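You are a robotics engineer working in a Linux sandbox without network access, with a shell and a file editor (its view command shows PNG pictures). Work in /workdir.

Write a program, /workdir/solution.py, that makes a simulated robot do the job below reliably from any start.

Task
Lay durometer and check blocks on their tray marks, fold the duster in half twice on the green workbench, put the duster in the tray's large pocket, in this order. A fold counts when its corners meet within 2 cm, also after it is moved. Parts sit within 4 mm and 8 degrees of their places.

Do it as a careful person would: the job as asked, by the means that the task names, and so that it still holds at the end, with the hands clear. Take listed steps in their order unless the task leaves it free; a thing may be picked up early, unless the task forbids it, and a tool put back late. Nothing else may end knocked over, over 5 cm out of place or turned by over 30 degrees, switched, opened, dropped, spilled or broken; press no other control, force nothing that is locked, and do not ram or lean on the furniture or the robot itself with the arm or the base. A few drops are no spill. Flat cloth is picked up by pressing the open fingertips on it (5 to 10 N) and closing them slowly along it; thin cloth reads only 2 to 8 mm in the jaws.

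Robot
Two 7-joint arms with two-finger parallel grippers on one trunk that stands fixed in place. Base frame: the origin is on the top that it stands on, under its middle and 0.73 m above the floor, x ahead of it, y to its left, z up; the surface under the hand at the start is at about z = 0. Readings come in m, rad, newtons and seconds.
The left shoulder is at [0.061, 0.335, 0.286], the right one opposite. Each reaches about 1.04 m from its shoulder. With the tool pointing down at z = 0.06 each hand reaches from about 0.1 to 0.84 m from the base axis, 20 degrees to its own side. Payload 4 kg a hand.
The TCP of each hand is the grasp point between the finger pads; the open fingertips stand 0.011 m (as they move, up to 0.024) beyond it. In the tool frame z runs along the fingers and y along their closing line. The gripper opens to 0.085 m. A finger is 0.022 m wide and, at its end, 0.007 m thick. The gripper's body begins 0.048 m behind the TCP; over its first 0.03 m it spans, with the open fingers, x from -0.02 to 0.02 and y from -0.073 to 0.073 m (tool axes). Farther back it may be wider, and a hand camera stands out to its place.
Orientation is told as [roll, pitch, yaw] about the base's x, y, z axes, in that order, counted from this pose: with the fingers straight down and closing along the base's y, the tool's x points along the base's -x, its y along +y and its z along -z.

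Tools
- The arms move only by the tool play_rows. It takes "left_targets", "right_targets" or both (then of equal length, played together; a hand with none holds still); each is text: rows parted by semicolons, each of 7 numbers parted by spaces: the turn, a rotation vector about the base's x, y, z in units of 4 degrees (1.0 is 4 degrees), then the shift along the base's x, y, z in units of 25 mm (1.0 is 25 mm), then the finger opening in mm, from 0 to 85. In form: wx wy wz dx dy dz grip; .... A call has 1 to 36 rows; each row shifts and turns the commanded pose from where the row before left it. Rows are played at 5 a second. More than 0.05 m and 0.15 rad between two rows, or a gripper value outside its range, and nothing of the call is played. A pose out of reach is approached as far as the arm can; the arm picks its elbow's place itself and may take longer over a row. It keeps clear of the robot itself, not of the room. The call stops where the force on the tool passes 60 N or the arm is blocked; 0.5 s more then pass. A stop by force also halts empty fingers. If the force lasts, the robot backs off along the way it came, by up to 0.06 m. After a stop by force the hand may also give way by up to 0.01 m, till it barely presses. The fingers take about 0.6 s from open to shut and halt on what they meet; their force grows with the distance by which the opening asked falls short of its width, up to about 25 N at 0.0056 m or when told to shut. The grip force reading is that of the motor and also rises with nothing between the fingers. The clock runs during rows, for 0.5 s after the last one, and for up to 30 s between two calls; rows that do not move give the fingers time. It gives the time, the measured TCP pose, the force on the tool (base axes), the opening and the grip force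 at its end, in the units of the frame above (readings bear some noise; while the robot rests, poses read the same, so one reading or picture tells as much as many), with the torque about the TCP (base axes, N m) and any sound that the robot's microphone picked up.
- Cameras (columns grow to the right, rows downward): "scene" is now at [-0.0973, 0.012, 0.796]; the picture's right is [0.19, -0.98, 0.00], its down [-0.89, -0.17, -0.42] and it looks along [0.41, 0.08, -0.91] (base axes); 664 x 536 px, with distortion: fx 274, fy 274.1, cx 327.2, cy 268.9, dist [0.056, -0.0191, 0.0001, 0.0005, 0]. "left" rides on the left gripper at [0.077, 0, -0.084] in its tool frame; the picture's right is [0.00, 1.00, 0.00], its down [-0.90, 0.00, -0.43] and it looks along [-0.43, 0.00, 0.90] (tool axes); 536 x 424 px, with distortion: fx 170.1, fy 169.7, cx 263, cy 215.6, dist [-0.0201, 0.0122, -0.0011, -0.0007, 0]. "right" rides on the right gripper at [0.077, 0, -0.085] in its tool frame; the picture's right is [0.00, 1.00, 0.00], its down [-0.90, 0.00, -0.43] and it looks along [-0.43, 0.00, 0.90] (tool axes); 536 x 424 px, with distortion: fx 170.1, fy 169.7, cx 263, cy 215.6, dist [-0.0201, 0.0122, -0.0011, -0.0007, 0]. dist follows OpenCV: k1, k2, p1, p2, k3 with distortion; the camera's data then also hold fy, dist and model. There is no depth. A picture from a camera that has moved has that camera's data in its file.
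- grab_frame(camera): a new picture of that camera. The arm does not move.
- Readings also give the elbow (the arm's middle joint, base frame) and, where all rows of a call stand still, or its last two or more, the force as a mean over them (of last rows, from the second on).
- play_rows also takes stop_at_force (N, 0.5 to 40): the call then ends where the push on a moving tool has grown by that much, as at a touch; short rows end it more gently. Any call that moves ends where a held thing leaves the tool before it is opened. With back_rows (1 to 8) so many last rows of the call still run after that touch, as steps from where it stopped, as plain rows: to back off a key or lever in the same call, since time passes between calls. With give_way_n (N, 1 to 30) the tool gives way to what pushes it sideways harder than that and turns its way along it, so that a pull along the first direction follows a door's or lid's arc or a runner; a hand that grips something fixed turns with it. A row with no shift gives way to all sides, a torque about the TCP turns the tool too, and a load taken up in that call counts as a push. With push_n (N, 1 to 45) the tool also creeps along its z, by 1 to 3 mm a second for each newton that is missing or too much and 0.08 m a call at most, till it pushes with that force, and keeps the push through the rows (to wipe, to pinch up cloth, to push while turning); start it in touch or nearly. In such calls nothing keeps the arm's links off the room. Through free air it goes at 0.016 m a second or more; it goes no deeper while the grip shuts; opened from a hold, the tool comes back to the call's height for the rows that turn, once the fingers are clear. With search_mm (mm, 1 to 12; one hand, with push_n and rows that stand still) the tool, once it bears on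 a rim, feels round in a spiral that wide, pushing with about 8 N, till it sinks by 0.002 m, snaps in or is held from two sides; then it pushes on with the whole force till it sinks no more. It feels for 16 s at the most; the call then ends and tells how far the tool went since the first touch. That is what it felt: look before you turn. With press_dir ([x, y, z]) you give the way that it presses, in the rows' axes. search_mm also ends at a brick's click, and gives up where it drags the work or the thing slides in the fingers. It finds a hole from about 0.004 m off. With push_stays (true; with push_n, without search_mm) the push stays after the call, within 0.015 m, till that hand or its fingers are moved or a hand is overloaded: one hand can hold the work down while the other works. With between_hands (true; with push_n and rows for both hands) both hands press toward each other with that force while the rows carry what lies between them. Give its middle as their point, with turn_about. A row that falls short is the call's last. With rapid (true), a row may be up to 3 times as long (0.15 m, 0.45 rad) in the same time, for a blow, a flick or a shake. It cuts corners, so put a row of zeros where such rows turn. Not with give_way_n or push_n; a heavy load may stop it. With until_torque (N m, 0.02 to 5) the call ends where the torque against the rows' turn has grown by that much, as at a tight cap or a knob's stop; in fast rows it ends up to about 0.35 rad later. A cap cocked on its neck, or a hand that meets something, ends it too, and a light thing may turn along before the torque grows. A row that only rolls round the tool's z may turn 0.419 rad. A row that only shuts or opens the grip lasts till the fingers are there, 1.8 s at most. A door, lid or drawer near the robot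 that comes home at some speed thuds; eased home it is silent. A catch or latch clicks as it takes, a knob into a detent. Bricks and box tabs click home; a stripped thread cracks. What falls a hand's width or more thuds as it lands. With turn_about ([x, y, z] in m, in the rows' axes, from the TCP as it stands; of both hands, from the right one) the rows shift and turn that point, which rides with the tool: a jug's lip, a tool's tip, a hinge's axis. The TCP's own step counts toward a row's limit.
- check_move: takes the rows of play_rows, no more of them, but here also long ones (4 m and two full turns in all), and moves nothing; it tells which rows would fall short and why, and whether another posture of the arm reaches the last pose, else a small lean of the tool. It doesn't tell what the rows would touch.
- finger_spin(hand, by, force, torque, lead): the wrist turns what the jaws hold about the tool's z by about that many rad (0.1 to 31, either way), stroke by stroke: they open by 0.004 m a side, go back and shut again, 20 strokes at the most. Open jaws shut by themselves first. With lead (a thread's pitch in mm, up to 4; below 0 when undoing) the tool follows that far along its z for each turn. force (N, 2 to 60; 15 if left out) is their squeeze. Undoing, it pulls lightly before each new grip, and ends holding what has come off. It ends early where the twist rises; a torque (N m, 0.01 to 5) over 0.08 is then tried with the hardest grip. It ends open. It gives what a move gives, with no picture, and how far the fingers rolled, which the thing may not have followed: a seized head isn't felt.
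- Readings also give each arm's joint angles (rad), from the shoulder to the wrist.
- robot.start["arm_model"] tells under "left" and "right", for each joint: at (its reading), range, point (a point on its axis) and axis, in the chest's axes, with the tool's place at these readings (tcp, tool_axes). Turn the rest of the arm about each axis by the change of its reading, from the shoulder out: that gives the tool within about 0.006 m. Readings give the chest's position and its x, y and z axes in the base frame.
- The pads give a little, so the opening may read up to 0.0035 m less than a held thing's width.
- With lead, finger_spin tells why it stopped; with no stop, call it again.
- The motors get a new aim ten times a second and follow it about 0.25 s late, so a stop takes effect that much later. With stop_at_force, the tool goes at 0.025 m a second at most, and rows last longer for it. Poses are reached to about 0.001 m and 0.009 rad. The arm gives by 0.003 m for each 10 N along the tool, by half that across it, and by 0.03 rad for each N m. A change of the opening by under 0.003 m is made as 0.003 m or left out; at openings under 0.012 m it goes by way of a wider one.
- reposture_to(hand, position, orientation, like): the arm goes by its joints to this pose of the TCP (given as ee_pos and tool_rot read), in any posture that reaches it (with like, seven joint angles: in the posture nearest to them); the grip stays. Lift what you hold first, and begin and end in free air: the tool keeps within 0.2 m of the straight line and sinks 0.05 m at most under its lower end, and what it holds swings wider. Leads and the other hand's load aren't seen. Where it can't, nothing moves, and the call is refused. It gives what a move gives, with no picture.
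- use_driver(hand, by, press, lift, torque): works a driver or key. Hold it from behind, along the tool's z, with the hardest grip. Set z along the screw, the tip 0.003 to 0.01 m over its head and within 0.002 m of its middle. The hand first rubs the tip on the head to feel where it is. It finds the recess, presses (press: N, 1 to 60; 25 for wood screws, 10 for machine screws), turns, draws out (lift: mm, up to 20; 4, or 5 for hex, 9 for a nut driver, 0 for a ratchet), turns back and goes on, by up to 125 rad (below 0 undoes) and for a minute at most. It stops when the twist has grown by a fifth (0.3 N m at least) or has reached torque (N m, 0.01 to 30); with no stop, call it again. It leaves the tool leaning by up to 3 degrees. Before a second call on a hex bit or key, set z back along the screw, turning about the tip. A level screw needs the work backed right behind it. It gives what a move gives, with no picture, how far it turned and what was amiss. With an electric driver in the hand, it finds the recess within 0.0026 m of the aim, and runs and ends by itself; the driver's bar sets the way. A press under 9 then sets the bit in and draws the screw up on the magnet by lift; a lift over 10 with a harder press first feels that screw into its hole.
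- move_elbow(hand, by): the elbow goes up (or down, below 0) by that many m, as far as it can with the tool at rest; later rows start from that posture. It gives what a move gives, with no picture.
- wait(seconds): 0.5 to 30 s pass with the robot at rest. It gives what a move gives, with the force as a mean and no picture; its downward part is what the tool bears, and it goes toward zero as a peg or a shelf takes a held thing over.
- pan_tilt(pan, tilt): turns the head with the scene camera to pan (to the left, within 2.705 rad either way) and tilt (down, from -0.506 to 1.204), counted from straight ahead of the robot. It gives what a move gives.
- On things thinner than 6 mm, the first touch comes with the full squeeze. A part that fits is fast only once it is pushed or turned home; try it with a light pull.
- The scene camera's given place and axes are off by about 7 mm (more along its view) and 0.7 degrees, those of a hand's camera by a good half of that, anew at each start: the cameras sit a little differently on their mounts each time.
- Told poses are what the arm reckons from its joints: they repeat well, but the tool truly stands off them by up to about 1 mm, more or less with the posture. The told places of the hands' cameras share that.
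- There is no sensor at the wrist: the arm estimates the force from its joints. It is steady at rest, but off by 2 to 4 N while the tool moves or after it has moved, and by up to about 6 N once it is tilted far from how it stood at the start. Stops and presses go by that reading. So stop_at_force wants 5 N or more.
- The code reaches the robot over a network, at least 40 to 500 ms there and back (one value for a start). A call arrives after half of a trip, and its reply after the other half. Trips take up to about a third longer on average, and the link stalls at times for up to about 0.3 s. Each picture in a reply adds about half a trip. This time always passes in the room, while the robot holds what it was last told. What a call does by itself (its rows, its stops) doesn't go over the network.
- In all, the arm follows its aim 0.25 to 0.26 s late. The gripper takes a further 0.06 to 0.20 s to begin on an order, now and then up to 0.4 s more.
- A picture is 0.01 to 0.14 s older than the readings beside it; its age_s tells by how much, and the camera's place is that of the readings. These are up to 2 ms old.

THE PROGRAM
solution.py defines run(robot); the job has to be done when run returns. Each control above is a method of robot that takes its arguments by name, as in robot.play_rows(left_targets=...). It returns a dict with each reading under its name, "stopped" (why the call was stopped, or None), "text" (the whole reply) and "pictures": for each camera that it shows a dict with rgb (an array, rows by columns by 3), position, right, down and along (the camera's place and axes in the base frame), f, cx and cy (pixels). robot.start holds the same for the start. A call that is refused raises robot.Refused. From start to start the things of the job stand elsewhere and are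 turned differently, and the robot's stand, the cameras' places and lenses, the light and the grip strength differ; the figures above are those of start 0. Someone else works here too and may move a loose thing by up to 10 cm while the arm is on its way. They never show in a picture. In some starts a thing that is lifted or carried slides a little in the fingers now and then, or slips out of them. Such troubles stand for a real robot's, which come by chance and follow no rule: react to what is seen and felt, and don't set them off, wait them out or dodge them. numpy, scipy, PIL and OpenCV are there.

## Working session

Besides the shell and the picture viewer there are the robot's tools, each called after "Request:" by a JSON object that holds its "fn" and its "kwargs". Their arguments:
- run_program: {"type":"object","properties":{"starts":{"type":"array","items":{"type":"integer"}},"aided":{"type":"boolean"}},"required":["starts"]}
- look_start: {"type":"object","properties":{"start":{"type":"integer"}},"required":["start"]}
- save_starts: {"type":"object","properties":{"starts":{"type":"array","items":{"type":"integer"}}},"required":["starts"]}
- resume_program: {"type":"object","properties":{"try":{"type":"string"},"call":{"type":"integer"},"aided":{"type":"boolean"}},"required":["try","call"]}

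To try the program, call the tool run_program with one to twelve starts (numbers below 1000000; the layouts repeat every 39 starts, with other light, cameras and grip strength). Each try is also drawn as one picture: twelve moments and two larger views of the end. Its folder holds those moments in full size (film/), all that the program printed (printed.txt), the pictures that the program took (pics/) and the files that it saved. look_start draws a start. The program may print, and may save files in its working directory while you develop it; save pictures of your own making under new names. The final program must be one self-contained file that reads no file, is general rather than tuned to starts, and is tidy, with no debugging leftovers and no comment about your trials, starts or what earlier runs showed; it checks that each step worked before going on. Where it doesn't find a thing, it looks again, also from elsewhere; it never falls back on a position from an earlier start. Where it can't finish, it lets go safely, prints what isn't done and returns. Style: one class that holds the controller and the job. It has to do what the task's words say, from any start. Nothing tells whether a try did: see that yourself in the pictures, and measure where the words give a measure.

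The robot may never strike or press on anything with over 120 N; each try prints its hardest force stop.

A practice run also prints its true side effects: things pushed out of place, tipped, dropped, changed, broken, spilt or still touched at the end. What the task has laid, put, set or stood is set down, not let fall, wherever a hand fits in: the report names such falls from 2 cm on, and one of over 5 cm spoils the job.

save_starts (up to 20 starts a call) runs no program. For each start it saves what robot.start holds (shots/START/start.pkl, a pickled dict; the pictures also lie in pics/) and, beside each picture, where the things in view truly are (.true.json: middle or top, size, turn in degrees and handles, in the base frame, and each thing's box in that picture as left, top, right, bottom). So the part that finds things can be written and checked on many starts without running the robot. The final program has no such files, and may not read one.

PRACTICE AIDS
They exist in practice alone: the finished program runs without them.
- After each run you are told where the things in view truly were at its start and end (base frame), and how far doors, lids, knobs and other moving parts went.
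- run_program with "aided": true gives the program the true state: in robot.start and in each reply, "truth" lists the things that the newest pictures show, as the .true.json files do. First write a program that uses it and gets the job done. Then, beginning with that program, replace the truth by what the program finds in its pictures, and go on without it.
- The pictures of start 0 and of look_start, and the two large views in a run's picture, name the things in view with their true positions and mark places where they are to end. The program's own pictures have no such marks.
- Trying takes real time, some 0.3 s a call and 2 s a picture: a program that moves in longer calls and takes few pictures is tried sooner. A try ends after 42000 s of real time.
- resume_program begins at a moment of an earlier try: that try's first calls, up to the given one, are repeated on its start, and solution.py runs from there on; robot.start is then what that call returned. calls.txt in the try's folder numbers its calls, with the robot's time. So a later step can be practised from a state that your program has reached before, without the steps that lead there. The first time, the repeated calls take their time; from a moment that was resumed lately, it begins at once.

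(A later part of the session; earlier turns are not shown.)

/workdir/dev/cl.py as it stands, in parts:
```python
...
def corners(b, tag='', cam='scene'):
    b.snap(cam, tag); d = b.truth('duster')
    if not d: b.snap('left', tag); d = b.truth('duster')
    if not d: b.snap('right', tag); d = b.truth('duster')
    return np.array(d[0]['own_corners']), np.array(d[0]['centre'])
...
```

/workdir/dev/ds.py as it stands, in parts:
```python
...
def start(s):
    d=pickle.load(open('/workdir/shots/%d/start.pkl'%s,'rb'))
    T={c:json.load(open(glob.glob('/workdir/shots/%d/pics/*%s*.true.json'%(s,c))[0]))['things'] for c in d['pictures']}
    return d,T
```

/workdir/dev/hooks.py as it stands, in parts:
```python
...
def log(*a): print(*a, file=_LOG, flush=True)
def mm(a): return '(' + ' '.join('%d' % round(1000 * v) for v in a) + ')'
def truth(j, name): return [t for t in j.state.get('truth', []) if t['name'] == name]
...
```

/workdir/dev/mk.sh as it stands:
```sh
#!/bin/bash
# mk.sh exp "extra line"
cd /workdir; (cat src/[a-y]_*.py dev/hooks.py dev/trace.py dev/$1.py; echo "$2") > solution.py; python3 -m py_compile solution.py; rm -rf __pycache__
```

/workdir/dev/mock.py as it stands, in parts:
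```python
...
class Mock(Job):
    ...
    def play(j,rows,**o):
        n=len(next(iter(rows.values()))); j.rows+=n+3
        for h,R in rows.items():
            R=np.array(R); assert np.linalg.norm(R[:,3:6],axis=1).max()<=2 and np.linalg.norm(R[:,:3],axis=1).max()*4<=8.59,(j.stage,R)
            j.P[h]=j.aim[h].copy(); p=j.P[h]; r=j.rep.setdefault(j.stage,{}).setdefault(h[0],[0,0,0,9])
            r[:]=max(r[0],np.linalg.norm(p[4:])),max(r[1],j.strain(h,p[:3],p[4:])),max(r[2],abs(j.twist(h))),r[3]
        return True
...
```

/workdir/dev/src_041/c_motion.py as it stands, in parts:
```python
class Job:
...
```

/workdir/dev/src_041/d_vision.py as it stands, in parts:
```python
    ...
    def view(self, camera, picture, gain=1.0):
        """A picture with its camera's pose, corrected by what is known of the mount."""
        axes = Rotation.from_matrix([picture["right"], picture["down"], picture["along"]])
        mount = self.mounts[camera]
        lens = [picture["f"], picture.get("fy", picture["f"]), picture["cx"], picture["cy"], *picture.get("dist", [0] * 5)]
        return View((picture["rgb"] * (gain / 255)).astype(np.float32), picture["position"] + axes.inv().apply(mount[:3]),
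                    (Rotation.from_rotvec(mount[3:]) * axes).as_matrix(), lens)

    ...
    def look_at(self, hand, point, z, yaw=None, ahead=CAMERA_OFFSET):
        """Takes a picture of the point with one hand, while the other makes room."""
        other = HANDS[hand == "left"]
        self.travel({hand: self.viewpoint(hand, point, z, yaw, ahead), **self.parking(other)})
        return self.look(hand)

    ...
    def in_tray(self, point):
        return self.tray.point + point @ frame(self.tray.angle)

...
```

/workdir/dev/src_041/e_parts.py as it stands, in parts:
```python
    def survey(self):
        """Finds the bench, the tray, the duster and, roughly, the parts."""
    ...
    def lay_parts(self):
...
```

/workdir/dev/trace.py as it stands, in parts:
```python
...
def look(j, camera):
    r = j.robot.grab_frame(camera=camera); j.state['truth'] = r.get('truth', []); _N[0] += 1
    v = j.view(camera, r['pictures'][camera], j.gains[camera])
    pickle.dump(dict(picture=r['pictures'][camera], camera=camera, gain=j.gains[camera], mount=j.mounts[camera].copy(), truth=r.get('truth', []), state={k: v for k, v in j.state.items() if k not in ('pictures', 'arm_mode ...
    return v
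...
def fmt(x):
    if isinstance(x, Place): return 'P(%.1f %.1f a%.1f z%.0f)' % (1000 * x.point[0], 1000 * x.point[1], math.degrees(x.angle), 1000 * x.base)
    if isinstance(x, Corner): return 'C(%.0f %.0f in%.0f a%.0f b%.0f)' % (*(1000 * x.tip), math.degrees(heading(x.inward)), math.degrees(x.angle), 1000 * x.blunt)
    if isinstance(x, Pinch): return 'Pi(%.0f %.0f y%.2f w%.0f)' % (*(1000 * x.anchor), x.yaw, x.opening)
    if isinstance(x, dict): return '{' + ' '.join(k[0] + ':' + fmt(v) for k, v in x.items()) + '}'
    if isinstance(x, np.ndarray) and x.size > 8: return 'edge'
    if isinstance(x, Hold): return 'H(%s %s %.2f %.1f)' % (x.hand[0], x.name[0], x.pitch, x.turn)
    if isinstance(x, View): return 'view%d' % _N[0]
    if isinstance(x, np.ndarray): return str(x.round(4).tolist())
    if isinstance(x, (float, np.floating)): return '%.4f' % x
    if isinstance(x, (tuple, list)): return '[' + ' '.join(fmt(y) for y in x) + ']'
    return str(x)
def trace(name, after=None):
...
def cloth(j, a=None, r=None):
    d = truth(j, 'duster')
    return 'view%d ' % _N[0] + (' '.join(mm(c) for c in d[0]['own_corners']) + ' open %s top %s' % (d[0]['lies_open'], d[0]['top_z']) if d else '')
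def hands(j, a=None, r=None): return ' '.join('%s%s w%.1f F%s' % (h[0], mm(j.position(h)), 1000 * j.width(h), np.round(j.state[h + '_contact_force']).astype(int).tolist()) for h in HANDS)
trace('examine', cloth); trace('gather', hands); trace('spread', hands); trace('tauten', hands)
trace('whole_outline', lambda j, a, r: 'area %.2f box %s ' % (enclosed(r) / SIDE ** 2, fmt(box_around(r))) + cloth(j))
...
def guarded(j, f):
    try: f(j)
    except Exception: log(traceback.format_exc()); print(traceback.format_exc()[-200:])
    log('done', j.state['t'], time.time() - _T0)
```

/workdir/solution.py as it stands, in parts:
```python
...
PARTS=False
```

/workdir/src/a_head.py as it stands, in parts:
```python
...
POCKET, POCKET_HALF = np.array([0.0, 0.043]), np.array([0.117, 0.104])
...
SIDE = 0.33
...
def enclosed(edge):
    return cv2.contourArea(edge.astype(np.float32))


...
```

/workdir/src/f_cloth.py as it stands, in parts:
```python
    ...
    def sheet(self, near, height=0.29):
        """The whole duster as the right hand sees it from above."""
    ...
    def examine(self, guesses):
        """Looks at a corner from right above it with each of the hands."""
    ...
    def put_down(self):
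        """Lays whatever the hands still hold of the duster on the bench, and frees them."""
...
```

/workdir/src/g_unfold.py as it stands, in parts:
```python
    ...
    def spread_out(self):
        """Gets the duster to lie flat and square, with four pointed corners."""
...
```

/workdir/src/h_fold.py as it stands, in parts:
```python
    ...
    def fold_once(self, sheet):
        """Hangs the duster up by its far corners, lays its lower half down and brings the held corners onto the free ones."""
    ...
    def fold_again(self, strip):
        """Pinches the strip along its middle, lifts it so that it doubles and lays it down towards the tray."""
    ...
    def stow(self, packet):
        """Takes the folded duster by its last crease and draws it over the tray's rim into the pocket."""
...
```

```bash
cd /workdir; python3 - <<'E'
p='dev/trace.py'; s=open(p).read()
s=s.replace("    if isinstance(x, dict):","    if isinstance(x, Sheet): return 'S(%s %s a%.0f b%s area %.2f)' % (mm(x.middle), mm(2 * x.half), math.degrees(x.angle), mm([c.blunt for c in x.corners]), enclosed(x.edge) / SIDE ** 2)\n    if isinstance(x, dict):")
s=s.replace("x.round(4)","x.round(3)")
s+='''
def gapstr(j):
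    d = truth(j, 'duster')
    if not d: return ''
    C = np.array(d[0]['own_corners']); D = [(np.linalg.norm(C[a] - C[b]), a, b) for a in range(4) for b in range(a)]
    return ' gaps ' + ' '.join('%d%d%s' % (a, b, mm(C[a] - C[b])) for n, a, b in D if n < 0.08) + ' max %d' % (1000 * max([n for n, a, b in D if n < 0.08] or [0]))
trace('sheet', lambda j, a, r: cloth(j) + gapstr(j)); trace('corner', cloth); trace('asymmetry', lambda j, a, r: cloth(j) + gapstr(j))
for n in ('trail', 'drape', 'take_apex', 'lay_flat', 'comb', 'adjacent_corners', 'fold_once', 'fold_again', 'stow', 'put_down', 'spread_out'): trace(n)
def peek(j, camera, tag):
    j.look(camera); log('%.0f' % j.state['t'], 'peek', tag, cloth(j), gapstr(j), hands(j))
class Enough(Exception): pass
def limit(j, seconds):
    end = j.state['t'] + seconds; play = j.play
    def limited(rows, **k):
        if j.state['t'] > end: raise Enough()
        return play(rows, **k)
    j.play = limited
'''
s=s.replace("trace('examine', cloth); ","")
open(p,'w').write(s)
E
cat > dev/u2.py <<'E'
_unhand = Job.unhand
def unhand(j, *h, **k):
    peek(j, h[0], 'before unhand'); _unhand(j, *h, **k)
Job.unhand = unhand
def folds(j, s):
    strip = j.sheet(j.fold_once(s), 0.2)
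    j.examine({'left': strip.corners[0], 'right': strip.corners[3]})
    packet = j.sheet(j.fold_again(strip), 0.15)
    j.stow(packet)
    j.look_at('left', j.in_tray(POCKET), 0.15); peek(j, 'left', 'END')
def everything(j):
    j.survey()
    if PARTS: j.lay_parts()
    log('PARTS DONE'); limit(j, 270)
    for attempt in range(2):
        try: return folds(j, j.spread_out())
        except Setback as e: log('SETBACK', e); j.put_down()
def run(robot): guarded(Job(robot), everything)
E
dev/mk.sh u2 "PARTS=True"
```

```text
(no output)
```

Request:
{"fn": "run_program", "kwargs": {"starts": [2,3,5,6,8,10,11,12,13,14,21,36], "aided": true}}

```text
start 2: the program ran to its end; ended at 443 s after 197 calls; force stops 1, the hardest at 68 N; side effects: hk cloth is still touched; picture: runs/042_start2/film.png
truly, at the start (base frame, m): dial durometer middle [0.191, -0.134, 0.012], turned -142.0 degrees; check block middle [0.419, -0.275, 0.01], turned 104.0 degrees; check block middle [0.329, -0.188, 0.01], turned -104.0 degrees; check block middle [0.331, -0.252, 0.01], turned -56.0 degrees; duster middle [0.338, 0.043, 0.019], its own corners [[0.427, 0.015, 0.016], [0.369, 0.114, 0.001], [0.335, 0.111, 0.022], [0.277, -0.044, 0.001]], 27% lying open; green workbench top [0.22, 0.133, 0.0], turned 90.0 degrees; tray's large pocket top [0.317, 0.395, 0.008], turned 90.0 degrees; wooden kit tray middle [0.36, 0.395, 0.015], turned 90.0 degrees
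truly, at the end (base frame, m): dial durometer middle [0.468, 0.341, 0.023], turned 90.0 degrees; check block middle [0.467, 0.416, 0.021], turned 90.0 degrees; check block middle [0.468, 0.454, 0.021], turned 90.0 degrees; check block middle [0.467, 0.492, 0.021], turned 91.0 degrees; duster middle [0.417, -0.027, 0.238], its own corners [[0.417, -0.193, 0.327], [0.406, 0.103, 0.316], [0.424, 0.013, 0.137], [0.449, -0.123, 0.068]], 13% lying open; green workbench top [0.22, 0.133, 0.0], turned 90.0 degrees; tray's large pocket top [0.317, 0.395, 0.008], turned 90.0 degrees
truly, parts that move: stapler arm turns from 0 (shut) to 9 (open) degrees: -0 at the start, -0 to -0 on the way, -0 at the end
duster: it is not in the fingers
 hand in paths)
           ~~~~~~~~~^^^^^^^^^^^^^^^^^
  File "solution.py", line 1465, in limited
    if j.state['t'] > end: raise Enough()
                           ^^^^^^^^^^^^^^
<run_path>.Enough

start 3: the program ran to its end; ended at 505 s after 227 calls; force stops 0; side effects: hk cloth is still touched; picture: runs/042_start3/film.png
truly, at the start (base frame, m): dial durometer middle [0.494, -0.393, 0.012], turned -132.0 degrees; check block middle [0.257, -0.625, 0.01], turned -8.0 degrees; check block middle [0.347, -0.488, 0.01], turned 139.0 degrees; check block middle [0.265, -0.446, 0.01], turned 168.0 degrees; duster middle [0.347, -0.229, 0.022], its own corners [[0.438, -0.24, 0.014], [0.325, -0.144, 0.001], [0.362, -0.191, 0.05], [0.364, -0.315, 0.001]], 24% lying open; green workbench top [0.27, -0.117, 0.0], turned 90.0 degrees; tray's large pocket top [0.367, 0.145, 0.008], turned 90.0 degrees; wooden kit tray middle [0.41, 0.145, 0.015], turned 90.0 degrees
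truly, at the end (base frame, m): dial durometer middle [0.518, 0.09, 0.023], turned 90.0 degrees; check block middle [0.516, 0.166, 0.021], turned 90.0 degrees; check block middle [0.518, 0.203, 0.021], turned 90.0 degrees; check block middle [0.516, 0.241, 0.021], turned 91.0 degrees; duster middle [0.36, -0.183, 0.002], its own corners [[0.284, -0.336, 0.003], [0.272, -0.029, 0.002], [0.508, -0.011, 0.001], [0.511, -0.331, 0.022]], 83% lying open; green workbench top [0.27, -0.117, 0.0], turned 90.0 degrees; tray's large pocket top [0.367, 0.145, 0.008], turned 90.0 degrees; wooden kit tray middle [0.41, 0.145, 0.015], turned 90.0 degrees
truly, parts that move: stapler arm turns from 0 (shut) to 9 (open) degrees: -0 at the start, -0 to -0 on the way, -0 at the end
duster: it is not in the fingers
 hand in paths)
           ~~~~~~~~~^^^^^^^^^^^^^^^^^
  File "solution.py", line 1465, in limited
    if j.state['t'] > end: raise Enough()
                           ^^^^^^^^^^^^^^
<run_path>.Enough

start 5: the program ran to its end; ended at 448 s after 234 calls; force stops 0; side effects: hk cloth is still touched; picture: runs/042_start5/film.png
truly, at the start (base frame, m): dial durometer middle [0.396, -0.267, 0.012], turned -164.0 degrees; check block middle [0.279, -0.371, 0.01], turned 172.0 degrees; check block middle [0.433, -0.072, 0.01], turned 152.0 degrees; check block middle [0.513, -0.305, 0.01], turned 175.0 degrees; duster middle [0.301, 0.092, 0.02], its own corners [[0.393, 0.083, 0.004], [0.363, 0.17, 0.02], [0.298, 0.221, 0.003], [0.284, 0.012, 0.002]], 32% lying open; green workbench top [0.22, 0.133, 0.0], turned 90.0 degrees; tray's large pocket top [0.317, 0.395, 0.008], turned 90.0 degrees; wooden kit tray middle [0.36, 0.395, 0.015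], turned 90.0 degrees
truly, at the end (base frame, m): dial durometer middle [0.467, 0.339, 0.023], turned 89.0 degrees; check block middle [0.466, 0.416, 0.021], turned 90.0 degrees; check block middle [0.467, 0.453, 0.021], turned 90.0 degrees; check block middle [0.467, 0.492, 0.021], turned 90.0 degrees; duster middle [0.36, -0.001, 0.001], its own corners [[0.194, 0.161, 0.001], [0.521, 0.164, 0.001], [0.527, -0.16, 0.002], [0.235, -0.129, 0.017]], 98% lying open; green workbench top [0.22, 0.133, 0.0], turned 90.0 degrees; tray's large pocket top [0.317, 0.395, 0.008], turned 90.0 degrees; wooden kit tray middle [0.36, 0.395, 0.015], turned 90.0 degrees
durometer: it is not in the fingers
duster: it is not in the fingers
 hand in paths)
           ~~~~~~~~~^^^^^^^^^^^^^^^^^
  File "solution.py", line 1465, in limited
    if j.state['t'] > end: raise Enough()
                           ^^^^^^^^^^^^^^
<run_path>.Enough

start 6: the program ran to its end; ended at 466 s after 235 calls; force stops 0; side effects: hk cloth is still touched; picture: runs/042_start6/film.png
truly, at the start (base frame, m): dial durometer middle [0.426, -0.451, 0.012], turned 30.0 degrees; check block middle [0.335, -0.345, 0.01], turned -139.0 degrees; check block middle [0.472, -0.536, 0.01], turned -126.0 degrees; check block middle [0.228, -0.381, 0.01], turned -108.0 degrees; duster middle [0.292, -0.188, 0.019], its own corners [[0.403, -0.204, 0.006], [0.301, -0.119, 0.001], [0.253, -0.069, 0.008], [0.282, -0.255, 0.003]], 31% lying open; green workbench top [0.22, -0.068, 0.0], turned 90.0 degrees; tray's large pocket top [0.317, 0.195, 0.008], turned 90.0 degrees; wooden kit tray middle [0.36, 0.195, 0.015], turned 90.0 degrees
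truly, at the end (base frame, m): dial durometer middle [0.467, 0.141, 0.023], turned 90.0 degrees; check block middle [0.467, 0.214, 0.021], turned 90.0 degrees; check block middle [0.467, 0.253, 0.021], turned 90.0 degrees; check block middle [0.466, 0.291, 0.021], turned 90.0 degrees; duster middle [0.392, -0.125, 0.221], its own corners [[0.412, -0.264, 0.052], [0.423, -0.259, 0.329], [0.425, 0.001, 0.338], [0.417, -0.003, 0.096]], 17% lying open; green workbench top [0.22, -0.068, 0.0], turned 90.0 degrees; tray's large pocket top [0.317, 0.195, 0.008], turned 90.0 degrees; wooden kit tray middle [0.36, 0.195, 0.015], turned 90.0 degrees
truly, parts that move: stapler arm turns from 0 (shut) to 9 (open) degrees: -0 at the start, -0 to -0 on the way, -0 at the end
duster: it is not in the fingers
 hand in paths)
           ~~~~~~~~~^^^^^^^^^^^^^^^^^
  File "solution.py", line 1465, in limited
    if j.state['t'] > end: raise Enough()
                           ^^^^^^^^^^^^^^
<run_path>.Enough

start 8: the program ran to its end; ended at 483 s after 215 calls; force stops 0; side effects: none; picture: runs/042_start8/film.png
truly, at the start (base frame, m): dial durometer middle [0.414, -0.071, 0.012], turned -19.0 degrees; check block middle [0.142, -0.119, 0.01], turned -116.0 degrees; check block middle [0.343, -0.361, 0.01], turned -8.0 degrees; check block middle [0.326, -0.256, 0.01], turned 65.0 degrees; duster middle [0.306, 0.076, 0.019], its own corners [[0.373, 0.022, 0.011], [0.369, 0.17, 0.022], [0.337, 0.142, 0.01], [0.275, -0.035, 0.001]], 27% lying open; green workbench top [0.17, 0.133, 0.0], turned 90.0 degrees; tray's large pocket top [0.267, 0.395, 0.008], turned 90.0 degrees; wooden kit tray middle [0.31, 0.395, 0.015], turned 90.0 degrees
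truly, at the end (base frame, m): dial durometer middle [0.418, 0.339, 0.023], turned 90.0 degrees; check block middle [0.417, 0.416, 0.021], turned 90.0 degrees; check block middle [0.416, 0.453, 0.021], turned 90.0 degrees; check block middle [0.417, 0.491, 0.021], turned 90.0 degrees; duster middle [0.236, -0.023, 0.006], its own corners [[0.139, 0.121, 0.001], [0.152, -0.182, 0.021], [0.412, -0.065, 0.002], [0.152, 0.083, 0.02]], 59% lying open; green workbench top [0.17, 0.133, 0.0], turned 90.0 degrees; tray's large pocket top [0.267, 0.395, 0.008], turned 90.0 degrees; wooden kit tray middle [0.31, 0.395, 0.015], turned 90.0 degrees
truly, parts that move: stapler arm turns from 0 (shut) to 9 (open) degrees: -0 at the start, -0 to -0 on the way, -0 at the end
yellow: it is not in the fingers
 hand in paths)
           ~~~~~~~~~^^^^^^^^^^^^^^^^^
  File "solution.py", line 1465, in limited
    if j.state['t'] > end: raise Enough()
                           ^^^^^^^^^^^^^^
<run_path>.Enough

start 10: the program ran to its end; ended at 463 s after 220 calls; force stops 0; side effects: hk cloth is still touched; picture: runs/042_start10/film.png
truly, at the start (base frame, m): dial durometer middle [0.272, -0.349, 0.012], turned -77.0 degrees; check block middle [0.361, -0.084, 0.01], turned -68.0 degrees; check block middle [0.205, -0.192, 0.01], turned 179.0 degrees; check block middle [0.203, -0.296, 0.01], turned 102.0 degrees; duster middle [0.311, 0.037, 0.023], its own corners [[0.407, 0.022, 0.001], [0.296, 0.108, 0.001], [0.245, 0.137, 0.007], [0.34, -0.046, 0.001]], 27% lying open; green workbench top [0.17, 0.133, 0.0], turned 90.0 degrees; tray's large pocket top [0.267, 0.395, 0.008], turned 90.0 degrees; wooden kit tray middle [0.31, 0.395, 0.015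], turned 90.0 degrees
truly, at the end (base frame, m): dial durometer middle [0.418, 0.34, 0.023], turned 90.0 degrees; check block middle [0.417, 0.415, 0.021], turned 90.0 degrees; duster middle [0.304, -0.025, 0.001], its own corners [[0.475, 0.132, 0.001], [0.145, 0.138, 0.013], [0.142, -0.186, 0.004], [0.46, -0.178, 0.001]], 97% lying open; green workbench top [0.17, 0.133, 0.0], turned 90.0 degrees; tray's large pocket top [0.267, 0.395, 0.008], turned 90.0 degrees; wooden kit tray middle [0.31, 0.395, 0.015], turned 90.0 degrees
truly, parts that move: stapler arm turns from 0 (shut) to 9 (open) degrees: -0 at the start, -0 to -0 on the way, -0 at the end
 hand in paths)
           ~~~~~~~~~^^^^^^^^^^^^^^^^^
  File "solution.py", line 1465, in limited
    if j.state['t'] > end: raise Enough()
                           ^^^^^^^^^^^^^^
<run_path>.Enough

start 11: the program ran to its end; ended at 562 s after 390 calls; force stops 0; side effects: none; picture: runs/042_start11/film.png
truly, at the start (base frame, m): dial durometer middle [0.498, -0.263, 0.012], turned 50.0 degrees; check block middle [0.429, -0.135, 0.01], turned 69.0 degrees; check block middle [0.326, -0.348, 0.01], turned -13.0 degrees; check block middle [0.247, -0.256, 0.01], turned 39.0 degrees; duster middle [0.305, 0.073, 0.02], its own corners [[0.397, 0.071, 0.02], [0.321, 0.151, 0.001], [0.262, 0.2, 0.003], [0.303, -0.025, 0.001]], 30% lying open; green workbench top [0.22, 0.132, 0.0], turned 90.0 degrees; tray's large pocket top [0.317, 0.395, 0.008], turned 90.0 degrees; wooden kit tray middle [0.36, 0.395, 0.015], turned 90.0 degrees
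truly, at the end (base frame, m): dial durometer middle [0.467, 0.34, 0.023], turned 90.0 degrees; check block middle [0.468, 0.415, 0.021], turned 90.0 degrees; check block middle [0.468, 0.453, 0.021], turned 90.0 degrees; check block middle [0.466, 0.495, 0.026], turned -13.0 degrees; duster middle [0.305, 0.073, 0.02], its own corners [[0.397, 0.071, 0.02], [0.321, 0.151, 0.001], [0.262, 0.2, 0.003], [0.303, -0.025, 0.001]], 30% lying open; green workbench top [0.22, 0.132, 0.0], turned 90.0 degrees; tray's large pocket top [0.317, 0.395, 0.008], turned 90.0 degrees; wooden kit tray middle [0.36, 0.395, 0.015], turned 90.0 degrees
blue: it is not in the fingers
blue: it was not found
blue: it was not found
blue: it was not found
blue: it was not found
blue: it was not found
blue: it was not found
blue: it was not found
blue: it was not found
blue: it was not found
blue: it was not found
in g
    try: r = f(j, *a, **k)
             ~^^^^^^^^^^^^
  File "solution.py", line 963, in lay
    raise Setback("the %s is not on its mark" % name)
<run_path>.Setback: the blue is not on its mark

start 12: the program ran to its end; ended at 521 s after 222 calls; force stops 0; side effects: none; picture: runs/042_start12/film.png
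truly, at the start (base frame, m): dial durometer middle [0.463, -0.308, 0.012], turned 39.0 degrees; check block middle [0.276, -0.277, 0.01], turned -57.0 degrees; check block middle [0.354, -0.186, 0.01], turned 173.0 degrees; check block middle [0.322, -0.339, 0.01], turned 22.0 degrees; duster middle [0.281, 0.08, 0.021], its own corners [[0.385, 0.063, 0.001], [0.286, 0.169, 0.001], [0.327, 0.143, 0.039], [0.276, 0.001, 0.001]], 26% lying open; green workbench top [0.22, 0.133, 0.0], turned 90.0 degrees; tray's large pocket top [0.317, 0.395, 0.008], turned 90.0 degrees; wooden kit tray middle [0.36, 0.395, 0.015], turned 90.0 degrees
truly, at the end (base frame, m): dial durometer middle [0.467, 0.34, 0.023], turned 89.0 degrees; check block middle [0.467, 0.415, 0.021], turned 90.0 degrees; check block middle [0.467, 0.454, 0.021], turned 90.0 degrees; check block middle [0.467, 0.492, 0.021], turned 90.0 degrees; duster middle [0.32, -0.042, 0.016], its own corners [[0.34, -0.111, 0.002], [0.317, -0.013, 0.019], [0.371, 0.027, 0.002], [0.401, -0.12, 0.034]], 21% lying open; green workbench top [0.22, 0.133, 0.0], turned 90.0 degrees; tray's large pocket top [0.317, 0.395, 0.008], turned 90.0 degrees; wooden kit tray middle [0.36, 0.395, 0.015], turned 90.0 degrees
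red: it does not go into its recess
duster: it is not in the fingers
duster: the fingers did not get onto it
 hand in paths)
           ~~~~~~~~~^^^^^^^^^^^^^^^^^
  File "solution.py", line 1465, in limited
    if j.state['t'] > end: raise Enough()
                           ^^^^^^^^^^^^^^
<run_path>.Enough

start 13: the program ran to its end; ended at 484 s after 246 calls; force stops 0; side effects: hk cloth is still touched; picture: runs/042_start13/film.png
truly, at the start (base frame, m): dial durometer middle [0.394, -0.573, 0.012], turned -22.0 degrees; check block middle [0.238, -0.598, 0.01], turned 136.0 degrees; check block middle [0.252, -0.418, 0.01], turned 124.0 degrees; check block middle [0.44, -0.437, 0.01], turned -34.0 degrees; duster middle [0.269, -0.259, 0.021], its own corners [[0.355, -0.272, 0.021], [0.279, -0.18, 0.001], [0.308, -0.208, 0.048], [0.229, -0.349, 0.001]], 24% lying open; green workbench top [0.17, -0.117, 0.0], turned 90.0 degrees; tray's large pocket top [0.267, 0.145, 0.008], turned 90.0 degrees; wooden kit tray middle [0.31, 0.145, 0.015], turned 90.0 degrees
truly, at the end (base frame, m): dial durometer middle [0.417, 0.09, 0.023], turned 90.0 degrees; check block middle [0.418, 0.166, 0.021], turned 90.0 degrees; check block middle [0.418, 0.204, 0.021], turned 90.0 degrees; check block middle [0.417, 0.242, 0.021], turned 90.0 degrees; duster middle [0.366, -0.166, 0.003], its own corners [[0.428, -0.326, 0.001], [0.421, -0.308, 0.004], [0.455, -0.042, 0.002], [0.465, -0.036, 0.006]], 45% lying open; green workbench top [0.17, -0.117, 0.0], turned 90.0 degrees; tray's large pocket top [0.267, 0.145, 0.008], turned 90.0 degrees; wooden kit tray middle [0.31, 0.145, 0.015], turned 90.0 degrees
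duster: the fingers did not get onto it
 hand in paths)
           ~~~~~~~~~^^^^^^^^^^^^^^^^^
  File "solution.py", line 1465, in limited
    if j.state['t'] > end: raise Enough()
                           ^^^^^^^^^^^^^^
<run_path>.Enough

start 14: the program ran to its end; ended at 517 s after 237 calls; force stops 0; side effects: hk cloth is still touched; picture: runs/042_start14/film.png
truly, at the start (base frame, m): dial durometer middle [0.415, -0.364, 0.012], turned -81.0 degrees; check block middle [0.394, -0.274, 0.01], turned 26.0 degrees; check block middle [0.168, -0.395, 0.01], turned -73.0 degrees; check block middle [0.347, -0.456, 0.01], turned 66.0 degrees; duster middle [0.378, -0.036, 0.021], its own corners [[0.463, -0.039, 0.008], [0.362, 0.07, 0.002], [0.31, 0.082, 0.006], [0.411, -0.123, 0.001]], 29% lying open; green workbench top [0.22, 0.033, 0.0], turned 90.0 degrees; tray's large pocket top [0.317, 0.295, 0.008], turned 90.0 degrees; wooden kit tray middle [0.36, 0.295, 0.015], turned 90.0 degrees
truly, at the end (base frame, m): dial durometer middle [0.467, 0.24, 0.023], turned 90.0 degrees; check block middle [0.468, 0.315, 0.021], turned 89.0 degrees; check block middle [0.467, 0.354, 0.021], turned 91.0 degrees; check block middle [0.467, 0.391, 0.021], turned 90.0 degrees; duster middle [0.356, -0.077, 0.013], its own corners [[0.351, 0.029, 0.001], [0.433, -0.16, 0.001], [0.278, -0.118, 0.002], [0.304, -0.093, 0.01]], 24% lying open; green workbench top [0.22, 0.033, 0.0], turned 90.0 degrees; tray's large pocket top [0.317, 0.295, 0.008], turned 90.0 degrees; wooden kit tray middle [0.36, 0.295, 0.015], turned 90.0 degrees
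truly, parts that move: stapler arm turns from 0 (shut) to 9 (open) degrees: -0 at the start, -0 to -0 on the way, -0 at the end
durometer: the fingers met something
duster: it is not in the fingers
duster: the fingers did not get onto it
duster: it is not in the fingers
 hand in paths)
           ~~~~~~~~~^^^^^^^^^^^^^^^^^
  File "solution.py", line 1465, in limited
    if j.state['t'] > end: raise Enough()
                           ^^^^^^^^^^^^^^
<run_path>.Enough

start 21: the program ran to its end; ended at 548 s after 242 calls; force stops 0; side effects: hk cloth is still touched; picture: runs/042_start21/film.png
truly, at the start (base frame, m): dial durometer middle [0.475, -0.419, 0.012], turned -115.0 degrees; check block middle [0.505, -0.314, 0.01], turned 109.0 degrees; check block middle [0.239, -0.374, 0.01], turned 98.0 degrees; check block middle [0.301, -0.272, 0.01], turned 66.0 degrees; duster middle [0.289, -0.093, 0.021], its own corners [[0.373, -0.144, 0.021], [0.32, 0.0, 0.001], [0.318, -0.058, 0.007], [0.229, -0.184, 0.002]], 26% lying open; green workbench top [0.22, 0.033, 0.0], turned 90.0 degrees; tray's large pocket top [0.317, 0.295, 0.008], turned 90.0 degrees; wooden kit tray middle [0.36, 0.295, 0.015], turned 90.0 degrees
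truly, at the end (base frame, m): dial durometer middle [0.467, 0.241, 0.023], turned 90.0 degrees; check block middle [0.467, 0.315, 0.021], turned 90.0 degrees; check block middle [0.467, 0.354, 0.021], turned 90.0 degrees; check block middle [0.466, 0.392, 0.021], turned 90.0 degrees; duster middle [0.365, -0.066, 0.012], its own corners [[0.328, -0.032, 0.035], [0.356, -0.107, 0.0], [0.313, 0.005, 0.002], [0.416, 0.028, 0.029]], 20% lying open; green workbench top [0.22, 0.033, 0.0], turned 90.0 degrees; tray's large pocket top [0.317, 0.295, 0.008], turned 90.0 degrees; wooden kit tray middle [0.36, 0.295, 0.015], turned 90.0 degrees
truly, parts that move: stapler arm turns from 0 (shut) to 9 (open) degrees: -0 at the start, -0 to -0 on the way, -0 at the end
yellow: it is not in the fingers
red: it does not go into its recess
duster: it is not in the fingers
duster: it is not in the fingers
duster: it is not in the fingers
 hand in paths)
           ~~~~~~~~~^^^^^^^^^^^^^^^^^
  File "solution.py", line 1465, in limited
    if j.state['t'] > end: raise Enough()
                           ^^^^^^^^^^^^^^
<run_path>.Enough

start 36: the program ran to its end; ended at 716 s after 437 calls; force stops 0; side effects: none; picture: runs/042_start36/film.png
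truly, at the start (base frame, m): dial durometer middle [0.44, -0.649, 0.012], turned -4.0 degrees; check block middle [0.185, -0.476, 0.01], turned -151.0 degrees; check block middle [0.47, -0.423, 0.01], turned -166.0 degrees; check block middle [0.394, -0.47, 0.01], turned -53.0 degrees; duster middle [0.351, -0.303, 0.02], its own corners [[0.441, -0.325, 0.016], [0.369, -0.231, 0.001], [0.379, -0.225, 0.001], [0.301, -0.401, 0.001]], 24% lying open; green workbench top [0.22, -0.167, 0.0], turned 90.0 degrees; tray's large pocket top [0.317, 0.095, 0.008], turned 90.0 degrees; wooden kit tray middle [0.36, 0.095, 0.015], turned 90.0 degrees
truly, at the end (base frame, m): dial durometer middle [0.467, 0.039, 0.023], turned 89.0 degrees; check block middle [0.508, -0.26, 0.015], turned 46.0 degrees; check block middle [0.47, -0.423, 0.01], turned -166.0 degrees; check block middle [0.394, -0.47, 0.01], turned -53.0 degrees; duster middle [0.351, -0.303, 0.02], its own corners [[0.441, -0.325, 0.016], [0.369, -0.231, 0.001], [0.379, -0.225, 0.001], [0.301, -0.401, 0.001]], 24% lying open; green workbench top [0.22, -0.167, 0.0], turned 90.0 degrees; tray's large pocket top [0.317, 0.095, 0.008], turned 90.0 degrees; wooden kit tray middle [0.36, 0.095, 0.015], turned 90.0 degrees
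truly, parts that move: stapler arm turns from 0 (shut) to 9 (open) degrees: -0 at the start, -0 to -0 on the way, -0 at the end
durometer: it is not in the fingers
yellow: it is not in the fingers
yellow: it was not found
yellow: it was not found
yellow: it was not found
yellow: it was not found
yellow: it was not found
yellow: it was not found
yellow: it was not found
yellow: it was not found
yellow: it was not found
yellow: the fingers met something
yellow: it was not found
 g
    try: r = f(j, *a, **k)
             ~^^^^^^^^^^^^
  File "solution.py", line 963, in lay
    raise Setback("the %s is not on its mark" % name)
<run_path>.Setback: the yellow is not on its mark
```

```bash
cd /workdir; cat > dev/cl.sh <<'E'
#!/bin/bash
# cl.sh run start... : cloth part of the log, compact
r=$1; shift
for s in "$@"; do echo "== $s"; sed -n '/PARTS DONE/,$p' runs/${r}_start$s/log.txt | grep -v '^  File\|^    [a-z~^]\|^Traceback\|^     \|peek before\|^$' | sed -e 's/ -> None//; s/\[{[^]]*Pi([^]]*\]//; s/\[S([^]]*\]//; s/\[view[0-9]* C([^)]*)\]//; s/\[edge [^]]*\]//; s/ F\[[^]]*\]//g; s/whole_outline \[\] -> edge\(.*\) box .*\] [-0-9.]*\]/whole\1/' | cut -c1-${W:-230}; done
E
chmod +x dev/cl.sh; dev/cl.sh 042 2 3 5 | grep -v ' gather\| spread \| corner '
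```

```text
== 2
PARTS DONE
172 whole area 0.26 view34 (427 15 16) (369 114 1) (335 111 22) (277 -44 1) open 0.27 top 0.066
178 sheet [[0.313, 0.042]] -> S((320 37) (198 173) a-19 b(6 37 21 52) area 0.27) view35 (427 15 16) (369 114 1) (335 111 22) (277 -44 1) open 0.27 top 0.066 gaps 21(-34 -3 21) max 40
178 adjacent_corners  
203 trail  
203 whole area 0.26 view36 (346 -154 1) (366 -154 1) (395 -346 4) (324 -360 6) open 0.26 top 0.08
225 tauten [0.4500] -> 0.2583 l(420 22 363) w1.6 r(420 -242 364) w1.9
238 drape [] -> {l:[0.24, 0.06] r:[0.33, -0.178]} 
252 take_apex [{l:[0.24, 0.06] r:[0.33, -0.178]}] 
258 tauten [0.3000] -> 0.2010 l(419 74 364) w1.6 r(418 -133 363) w1.9
265 tauten [0.3000] -> 0.2201 l(420 83 364) w1.6 r(420 -143 364) w1.9
281 lay_flat [{r:False l:True}] -> [0.365, -0.03] 
287 sheet [[0.365, -0.03]] -> S((353 -2) (323 321) a5 b(11 20 28 1) area 0.92) view41 (222 134 23) (230 -140 20) (532 -150 7) (493 171 1) open 0.91 top 0.023 gaps  max 0
299 comb [C(500 171 in-130 a90 b11)] 
310 comb [C(179 144 in-40 a90 b20)] 
322 comb [C(206 -176 in50 a90 b28)] 
324 sheet [[0.353, -0.002]] -> S((331 -3) (328 329) a4 b(3 4 19 1) area 0.99) view42 (155 150 1) (200 -157 23) (509 -158 6) (486 172 1) open 0.99 top 0.023 gaps  max 0
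324 adjacent_corners  -> [{l:C(484 168 in-132 a90 b3) r:C(508 -156 in139 a88 b2)} False] 
343 tauten [0.3000] SETBACK it is not in the fingers
343 lay_flat [{l:False r:False}] SETBACK it is not in the fingers
356 put_down [] 
360 whole area 0.30 view47 (406 17 21) (425 97 1) (469 -118 1) (318 -22 26) open 0.34 top 0.061
366 sheet [[0.364, -0.032]] -> S((390 -31) (245 180) a42 b(16 4 47 69) area 0.33) view48 (406 17 21) (425 97 1) (469 -118 1) (318 -22 26) open 0.34 top 0.061 gaps  max 0
366 adjacent_corners  
386 trail  
386 whole area 0.26 view49 (349 -223 4) (317 -275 4) (420 -421 59) (222 -324 9) open 0.27 top 0.092
  SHORT t 394.1 None []
  SHORT t 397.0 None []
  SHORT t 401.6 None []
403 tauten [0.4500] -> 0.1211 l(410 -46 356) w1.6 r(425 -171 372) w2.6
  SHORT t 408.9 None []
  SHORT t 414.2 None []
418 drape [] -> {l:[0.24, 0.06] r:[0.299, -0.041]} 
  SHORT t 419.8 stopped in row 8 (left hand): the force on the tool passed its limit at 68 N (the readings are from after the stop) (hand on the other arm); the commanded pose is now the measured one []
429 take_apex [{l:[0.24, 0.06] r:[0.299, -0.041]}] 
436 tauten [0.3000] -> 0.2431 l(421 94 364) w1.6 r(418 -155 362) w1.9
443 tauten [0.3000] -> 0.2837 l(419 115 365) w1.6 r(419 -174 364) w1.9
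<run_path>.Enough
done 443.3 2388.841520547867
== 3
PARTS DONE
237 whole area 0.25 view36 (438 -240 14) (325 -144 1) (362 -191 50) (364 -315 1) open 0.24 top 0.061
reposture right [0.583, -0.099, 0.194, 2.009, 0.026, 1.23, -0.4] [0.134, -0.089, -0.209, 2.0, -0.016, 1.23, -0.34] 2.5
244 sheet [[0.357, -0.238]] -> S((339 -239) (149 196) a-38 b(30 27 12 41) area 0.24) view37 (438 -240 14) (325 -144 1) (362 -191 50) (364 -315 1) open 0.24 top 0.061 gaps 21(37 -47 49) max 77
244 adjacent_corners  
264 trail  
264 whole area 0.30 view38 (319 -271 4) (378 -259 1) (408 -464 45) (283 -342 4) open 0.27 top 0.065
274 drape [] SETBACK it is not in the fingers
289 put_down [] 
292 whole area 0.22 view42 (277 -281 3) (287 -210 1) (384 -174 16) (302 -330 8) open 0.21 top 0.061
reposture right [0.204, -0.077, -0.148, 1.99, -0.009, 1.23, -0.344] [0.068, -0.075, -0.274, 1.984, -0.021, 1.23, -0.33] 1.400000000000034
298 sheet [[0.362, -0.237]] -> S((348 -228) (99 228) a12 b(4 34 7 32) area 0.20) view43 (277 -281 3) (287 -210 1) (384 -174 16) (302 -330 8) open 0.21 top 0.061 gaps 10(10 71 -2) 30(25 -49 5) max 71
298 adjacent_corners  
316 trail  
316 whole area 0.29 view44 (374 -468 1) (399 -230 1) (312 -304 1) (366 -522 66) open 0.24 top 0.077
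336 tauten [0.4500] -> 0.2969 l(419 -62 364) w2.0 r(420 -366 364) w2.7
348 drape [] -> {l:[0.24, -0.043] r:[0.33, -0.322]} 
361 take_apex [{l:[0.24, -0.043] r:[0.33, -0.322]}] 
368 tauten [0.3000] -> 0.2421 l(419 -60 365) w2.0 r(420 -308 362) w1.5
374 tauten [0.3000] -> 0.2154 l(421 -71 363) w2.0 r(420 -293 364) w1.5
388 lay_flat [{r:False l:False}] -> [0.38, -0.183] 
394 sheet [[0.38, -0.183]] -> S((376 -182) (320 305) a-1 b(26 13 10 2) area 0.87) view49 (506 -5 1) (248 -75 25) (206 -323 5) (534 -336 4) open 0.86 top 0.038 gaps  max 0
394 adjacent_corners  -> [{l:C(209 -320 in40 a99 b2) r:C(533 -335 in133 a92 b1)} True] 
415 tauten [0.3000] -> 0.2631 l(420 -48 363) w2.0 r(419 -318 363) w2.0
428 lay_flat [{l:True r:True}] -> [0.38, -0.183] 
432 sheet [[0.38, -0.183]] -> S((379 -171) (329 327) a2 b(4 15 15 4) area 0.98) view52 (547 -329 1) (534 -1 1) (215 -18 1) (227 -336 1) open 0.97 top 0.012 gaps  max 0
443 comb [C(208 -15 in-43 a90 b15)] 
456 comb [C(222 -341 in47 a90 b15)] 
reposture right [-0.642, 0.18, -1.333, 1.868, 0.182, 1.236, -0.754] [-0.033, 0.054, -0.592, 1.874, 0.026, 1.225, -0.572] 3.0
464 sheet [[0.379, -0.171]] -> S((351 -182) (328 330) a2 b(5 4 15 3) area 0.99) view53 (519 -342 1) (505 -11 1) (178 -24 3) (190 -343 1) open 0.98 top 0.013 gaps  max 0
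464 adjacent_corners  -> [{l:C(505 -14 in-133 a85 b8) r:C(517 -340 in137 a90 b3)} False] 
483 tauten [0.3000] -> 0.2743 l(419 -42 363) w2.0 r(419 -323 363) w1.5
493 lay_flat [{l:False r:False}] -> [0.38, -0.183] 
499 sheet [[0.38, -0.183]] -> S((379 -181) (278 328) a2 b(4 1 2 8) area 0.83) view57 (284 -336 3) (268 -38 2) (508 -11 1) (511 -331 22) open 0.83 top 0.024 gaps  max 0
499 adjacent_corners  -> [{l:C(507 -13 in-130 a93 b4) r:C(516 -337 in134 a96 b6)} False] 
<run_path>.Enough
done 504.4 2384.35435295105
== 5
PARTS DONE
179 whole area 0.31 view39 (393 83 4) (363 170 20) (298 221 3) (284 12 2) open 0.32 top 0.06
184 sheet [[0.279, 0.094]] -> S((279 94) (202 182) a46 b(12 40 9 24) area 0.32) view40 (393 83 4) (363 170 20) (298 221 3) (284 12 2) open 0.32 top 0.06 gaps  max 0
184 adjacent_corners  
203 trail  
203 whole area 0.33 view41 (328 -223 1) (397 -145 1) (353 -279 16) (270 -394 7) open 0.33 top 0.075
219 tauten [0.4500] -> 0.2923 l(420 39 364) w2.1 r(421 -259 364) w2.1
232 drape [] -> {l:[0.24, 0.06] r:[0.33, -0.214]} 
243 take_apex [{l:[0.24, 0.06] r:[0.33, -0.214]}] 
248 tauten [0.3000] SETBACK it is not in the fingers
248 lay_flat [{r:False}] SETBACK it is not in the fingers
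reposture right [-1.639, 0.642, -1.349, 1.815, 0.668, 1.248, -0.368] [-0.147, 0.335, 0.834, 1.857, -0.269, 1.073, 0.621] 6.300000000000011
266 put_down [] 
270 whole area 0.20 view47 (369 23 1) (327 -14 15) (398 -103 1) (362 55 1) open 0.22 top 0.057
274 sheet [[0.358, -0.0]] -> S((364 11) (174 149) a-34 b(13 47 25 1) area 0.21) view48 (369 23 1) (327 -14 15) (398 -103 1) (362 55 1) open 0.22 top 0.057 gaps 10(-42 -37 14) 30(-7 32 0) 31(35 69 -14) max 78
274 adjacent_corners  
292 trail  
292 whole area 0.25 view49 (345 -149 1) (299 -382 10) (384 -372 20) (354 -210 3) open 0.25 top 0.086
310 tauten [0.4500] -> 0.2447 l(420 15 363) w2.1 r(420 -236 365) w2.9
321 drape [] -> {l:[0.24, 0.06] r:[0.33, -0.163]} 
333 take_apex [{l:[0.24, 0.06] r:[0.33, -0.163]}] 
338 tauten [0.3000] -> 0.1843 l(419 65 365) w2.1 r(418 -126 364) w2.1
344 tauten [0.3000] -> 0.1786 l(420 62 363) w2.1 r(420 -122 362) w2.1
355 lay_flat [{r:False l:False}] -> [0.365, -0.03] 
362 sheet [[0.365, -0.03]] -> S((364 11) (315 312) a-2 b(23 100 23 1) area 0.77) view56 (242 0 26) (501 172 1) (516 -156 3) (228 -105 22) open 0.76 top 0.033 gaps  max 0
362 adjacent_corners  -> [{l:C(499 171 in-127 a92 b4) r:C(516 -152 in131 a88 b1)} False] 
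377 tauten [0.3000] -> 0.2678 l(418 107 362) w2.1 r(418 -167 362) w1.5
385 lay_flat [{l:False r:False}] -> [0.365, -0.03] 
390 sheet [[0.365, -0.03]] -> S((377 -27) (296 330) a1 b(6 6 7 6) area 0.89) view60 (525 131 1) (242 100 2) (262 -163 17) (522 -192 1) open 0.87 top 0.029 gaps  max 0
390 adjacent_corners  -> [{l:C(524 132 in-137 a90 b2) r:C(521 -187 in134 a94 b4)} False] 
406 tauten [0.3000] -> 0.2639 l(419 105 363) w1.5 r(419 -165 362) w2.1
415 lay_flat [{l:False r:False}] -> [0.365, -0.03] 
420 sheet [[0.365, -0.03]] -> S((364 -28) (331 331) a2 b(9 9 30 7) area 0.99) view64 (200 128 1) (521 135 1) (530 -188 2) (237 -158 17) open 0.97 top 0.017 gaps  max 0
432 comb [C(525 143 in-133 a90 b9)] 
442 comb [C(194 133 in-43 a90 b9)] 
<run_path>.Enough
done 447.6 2467.847486972809
```

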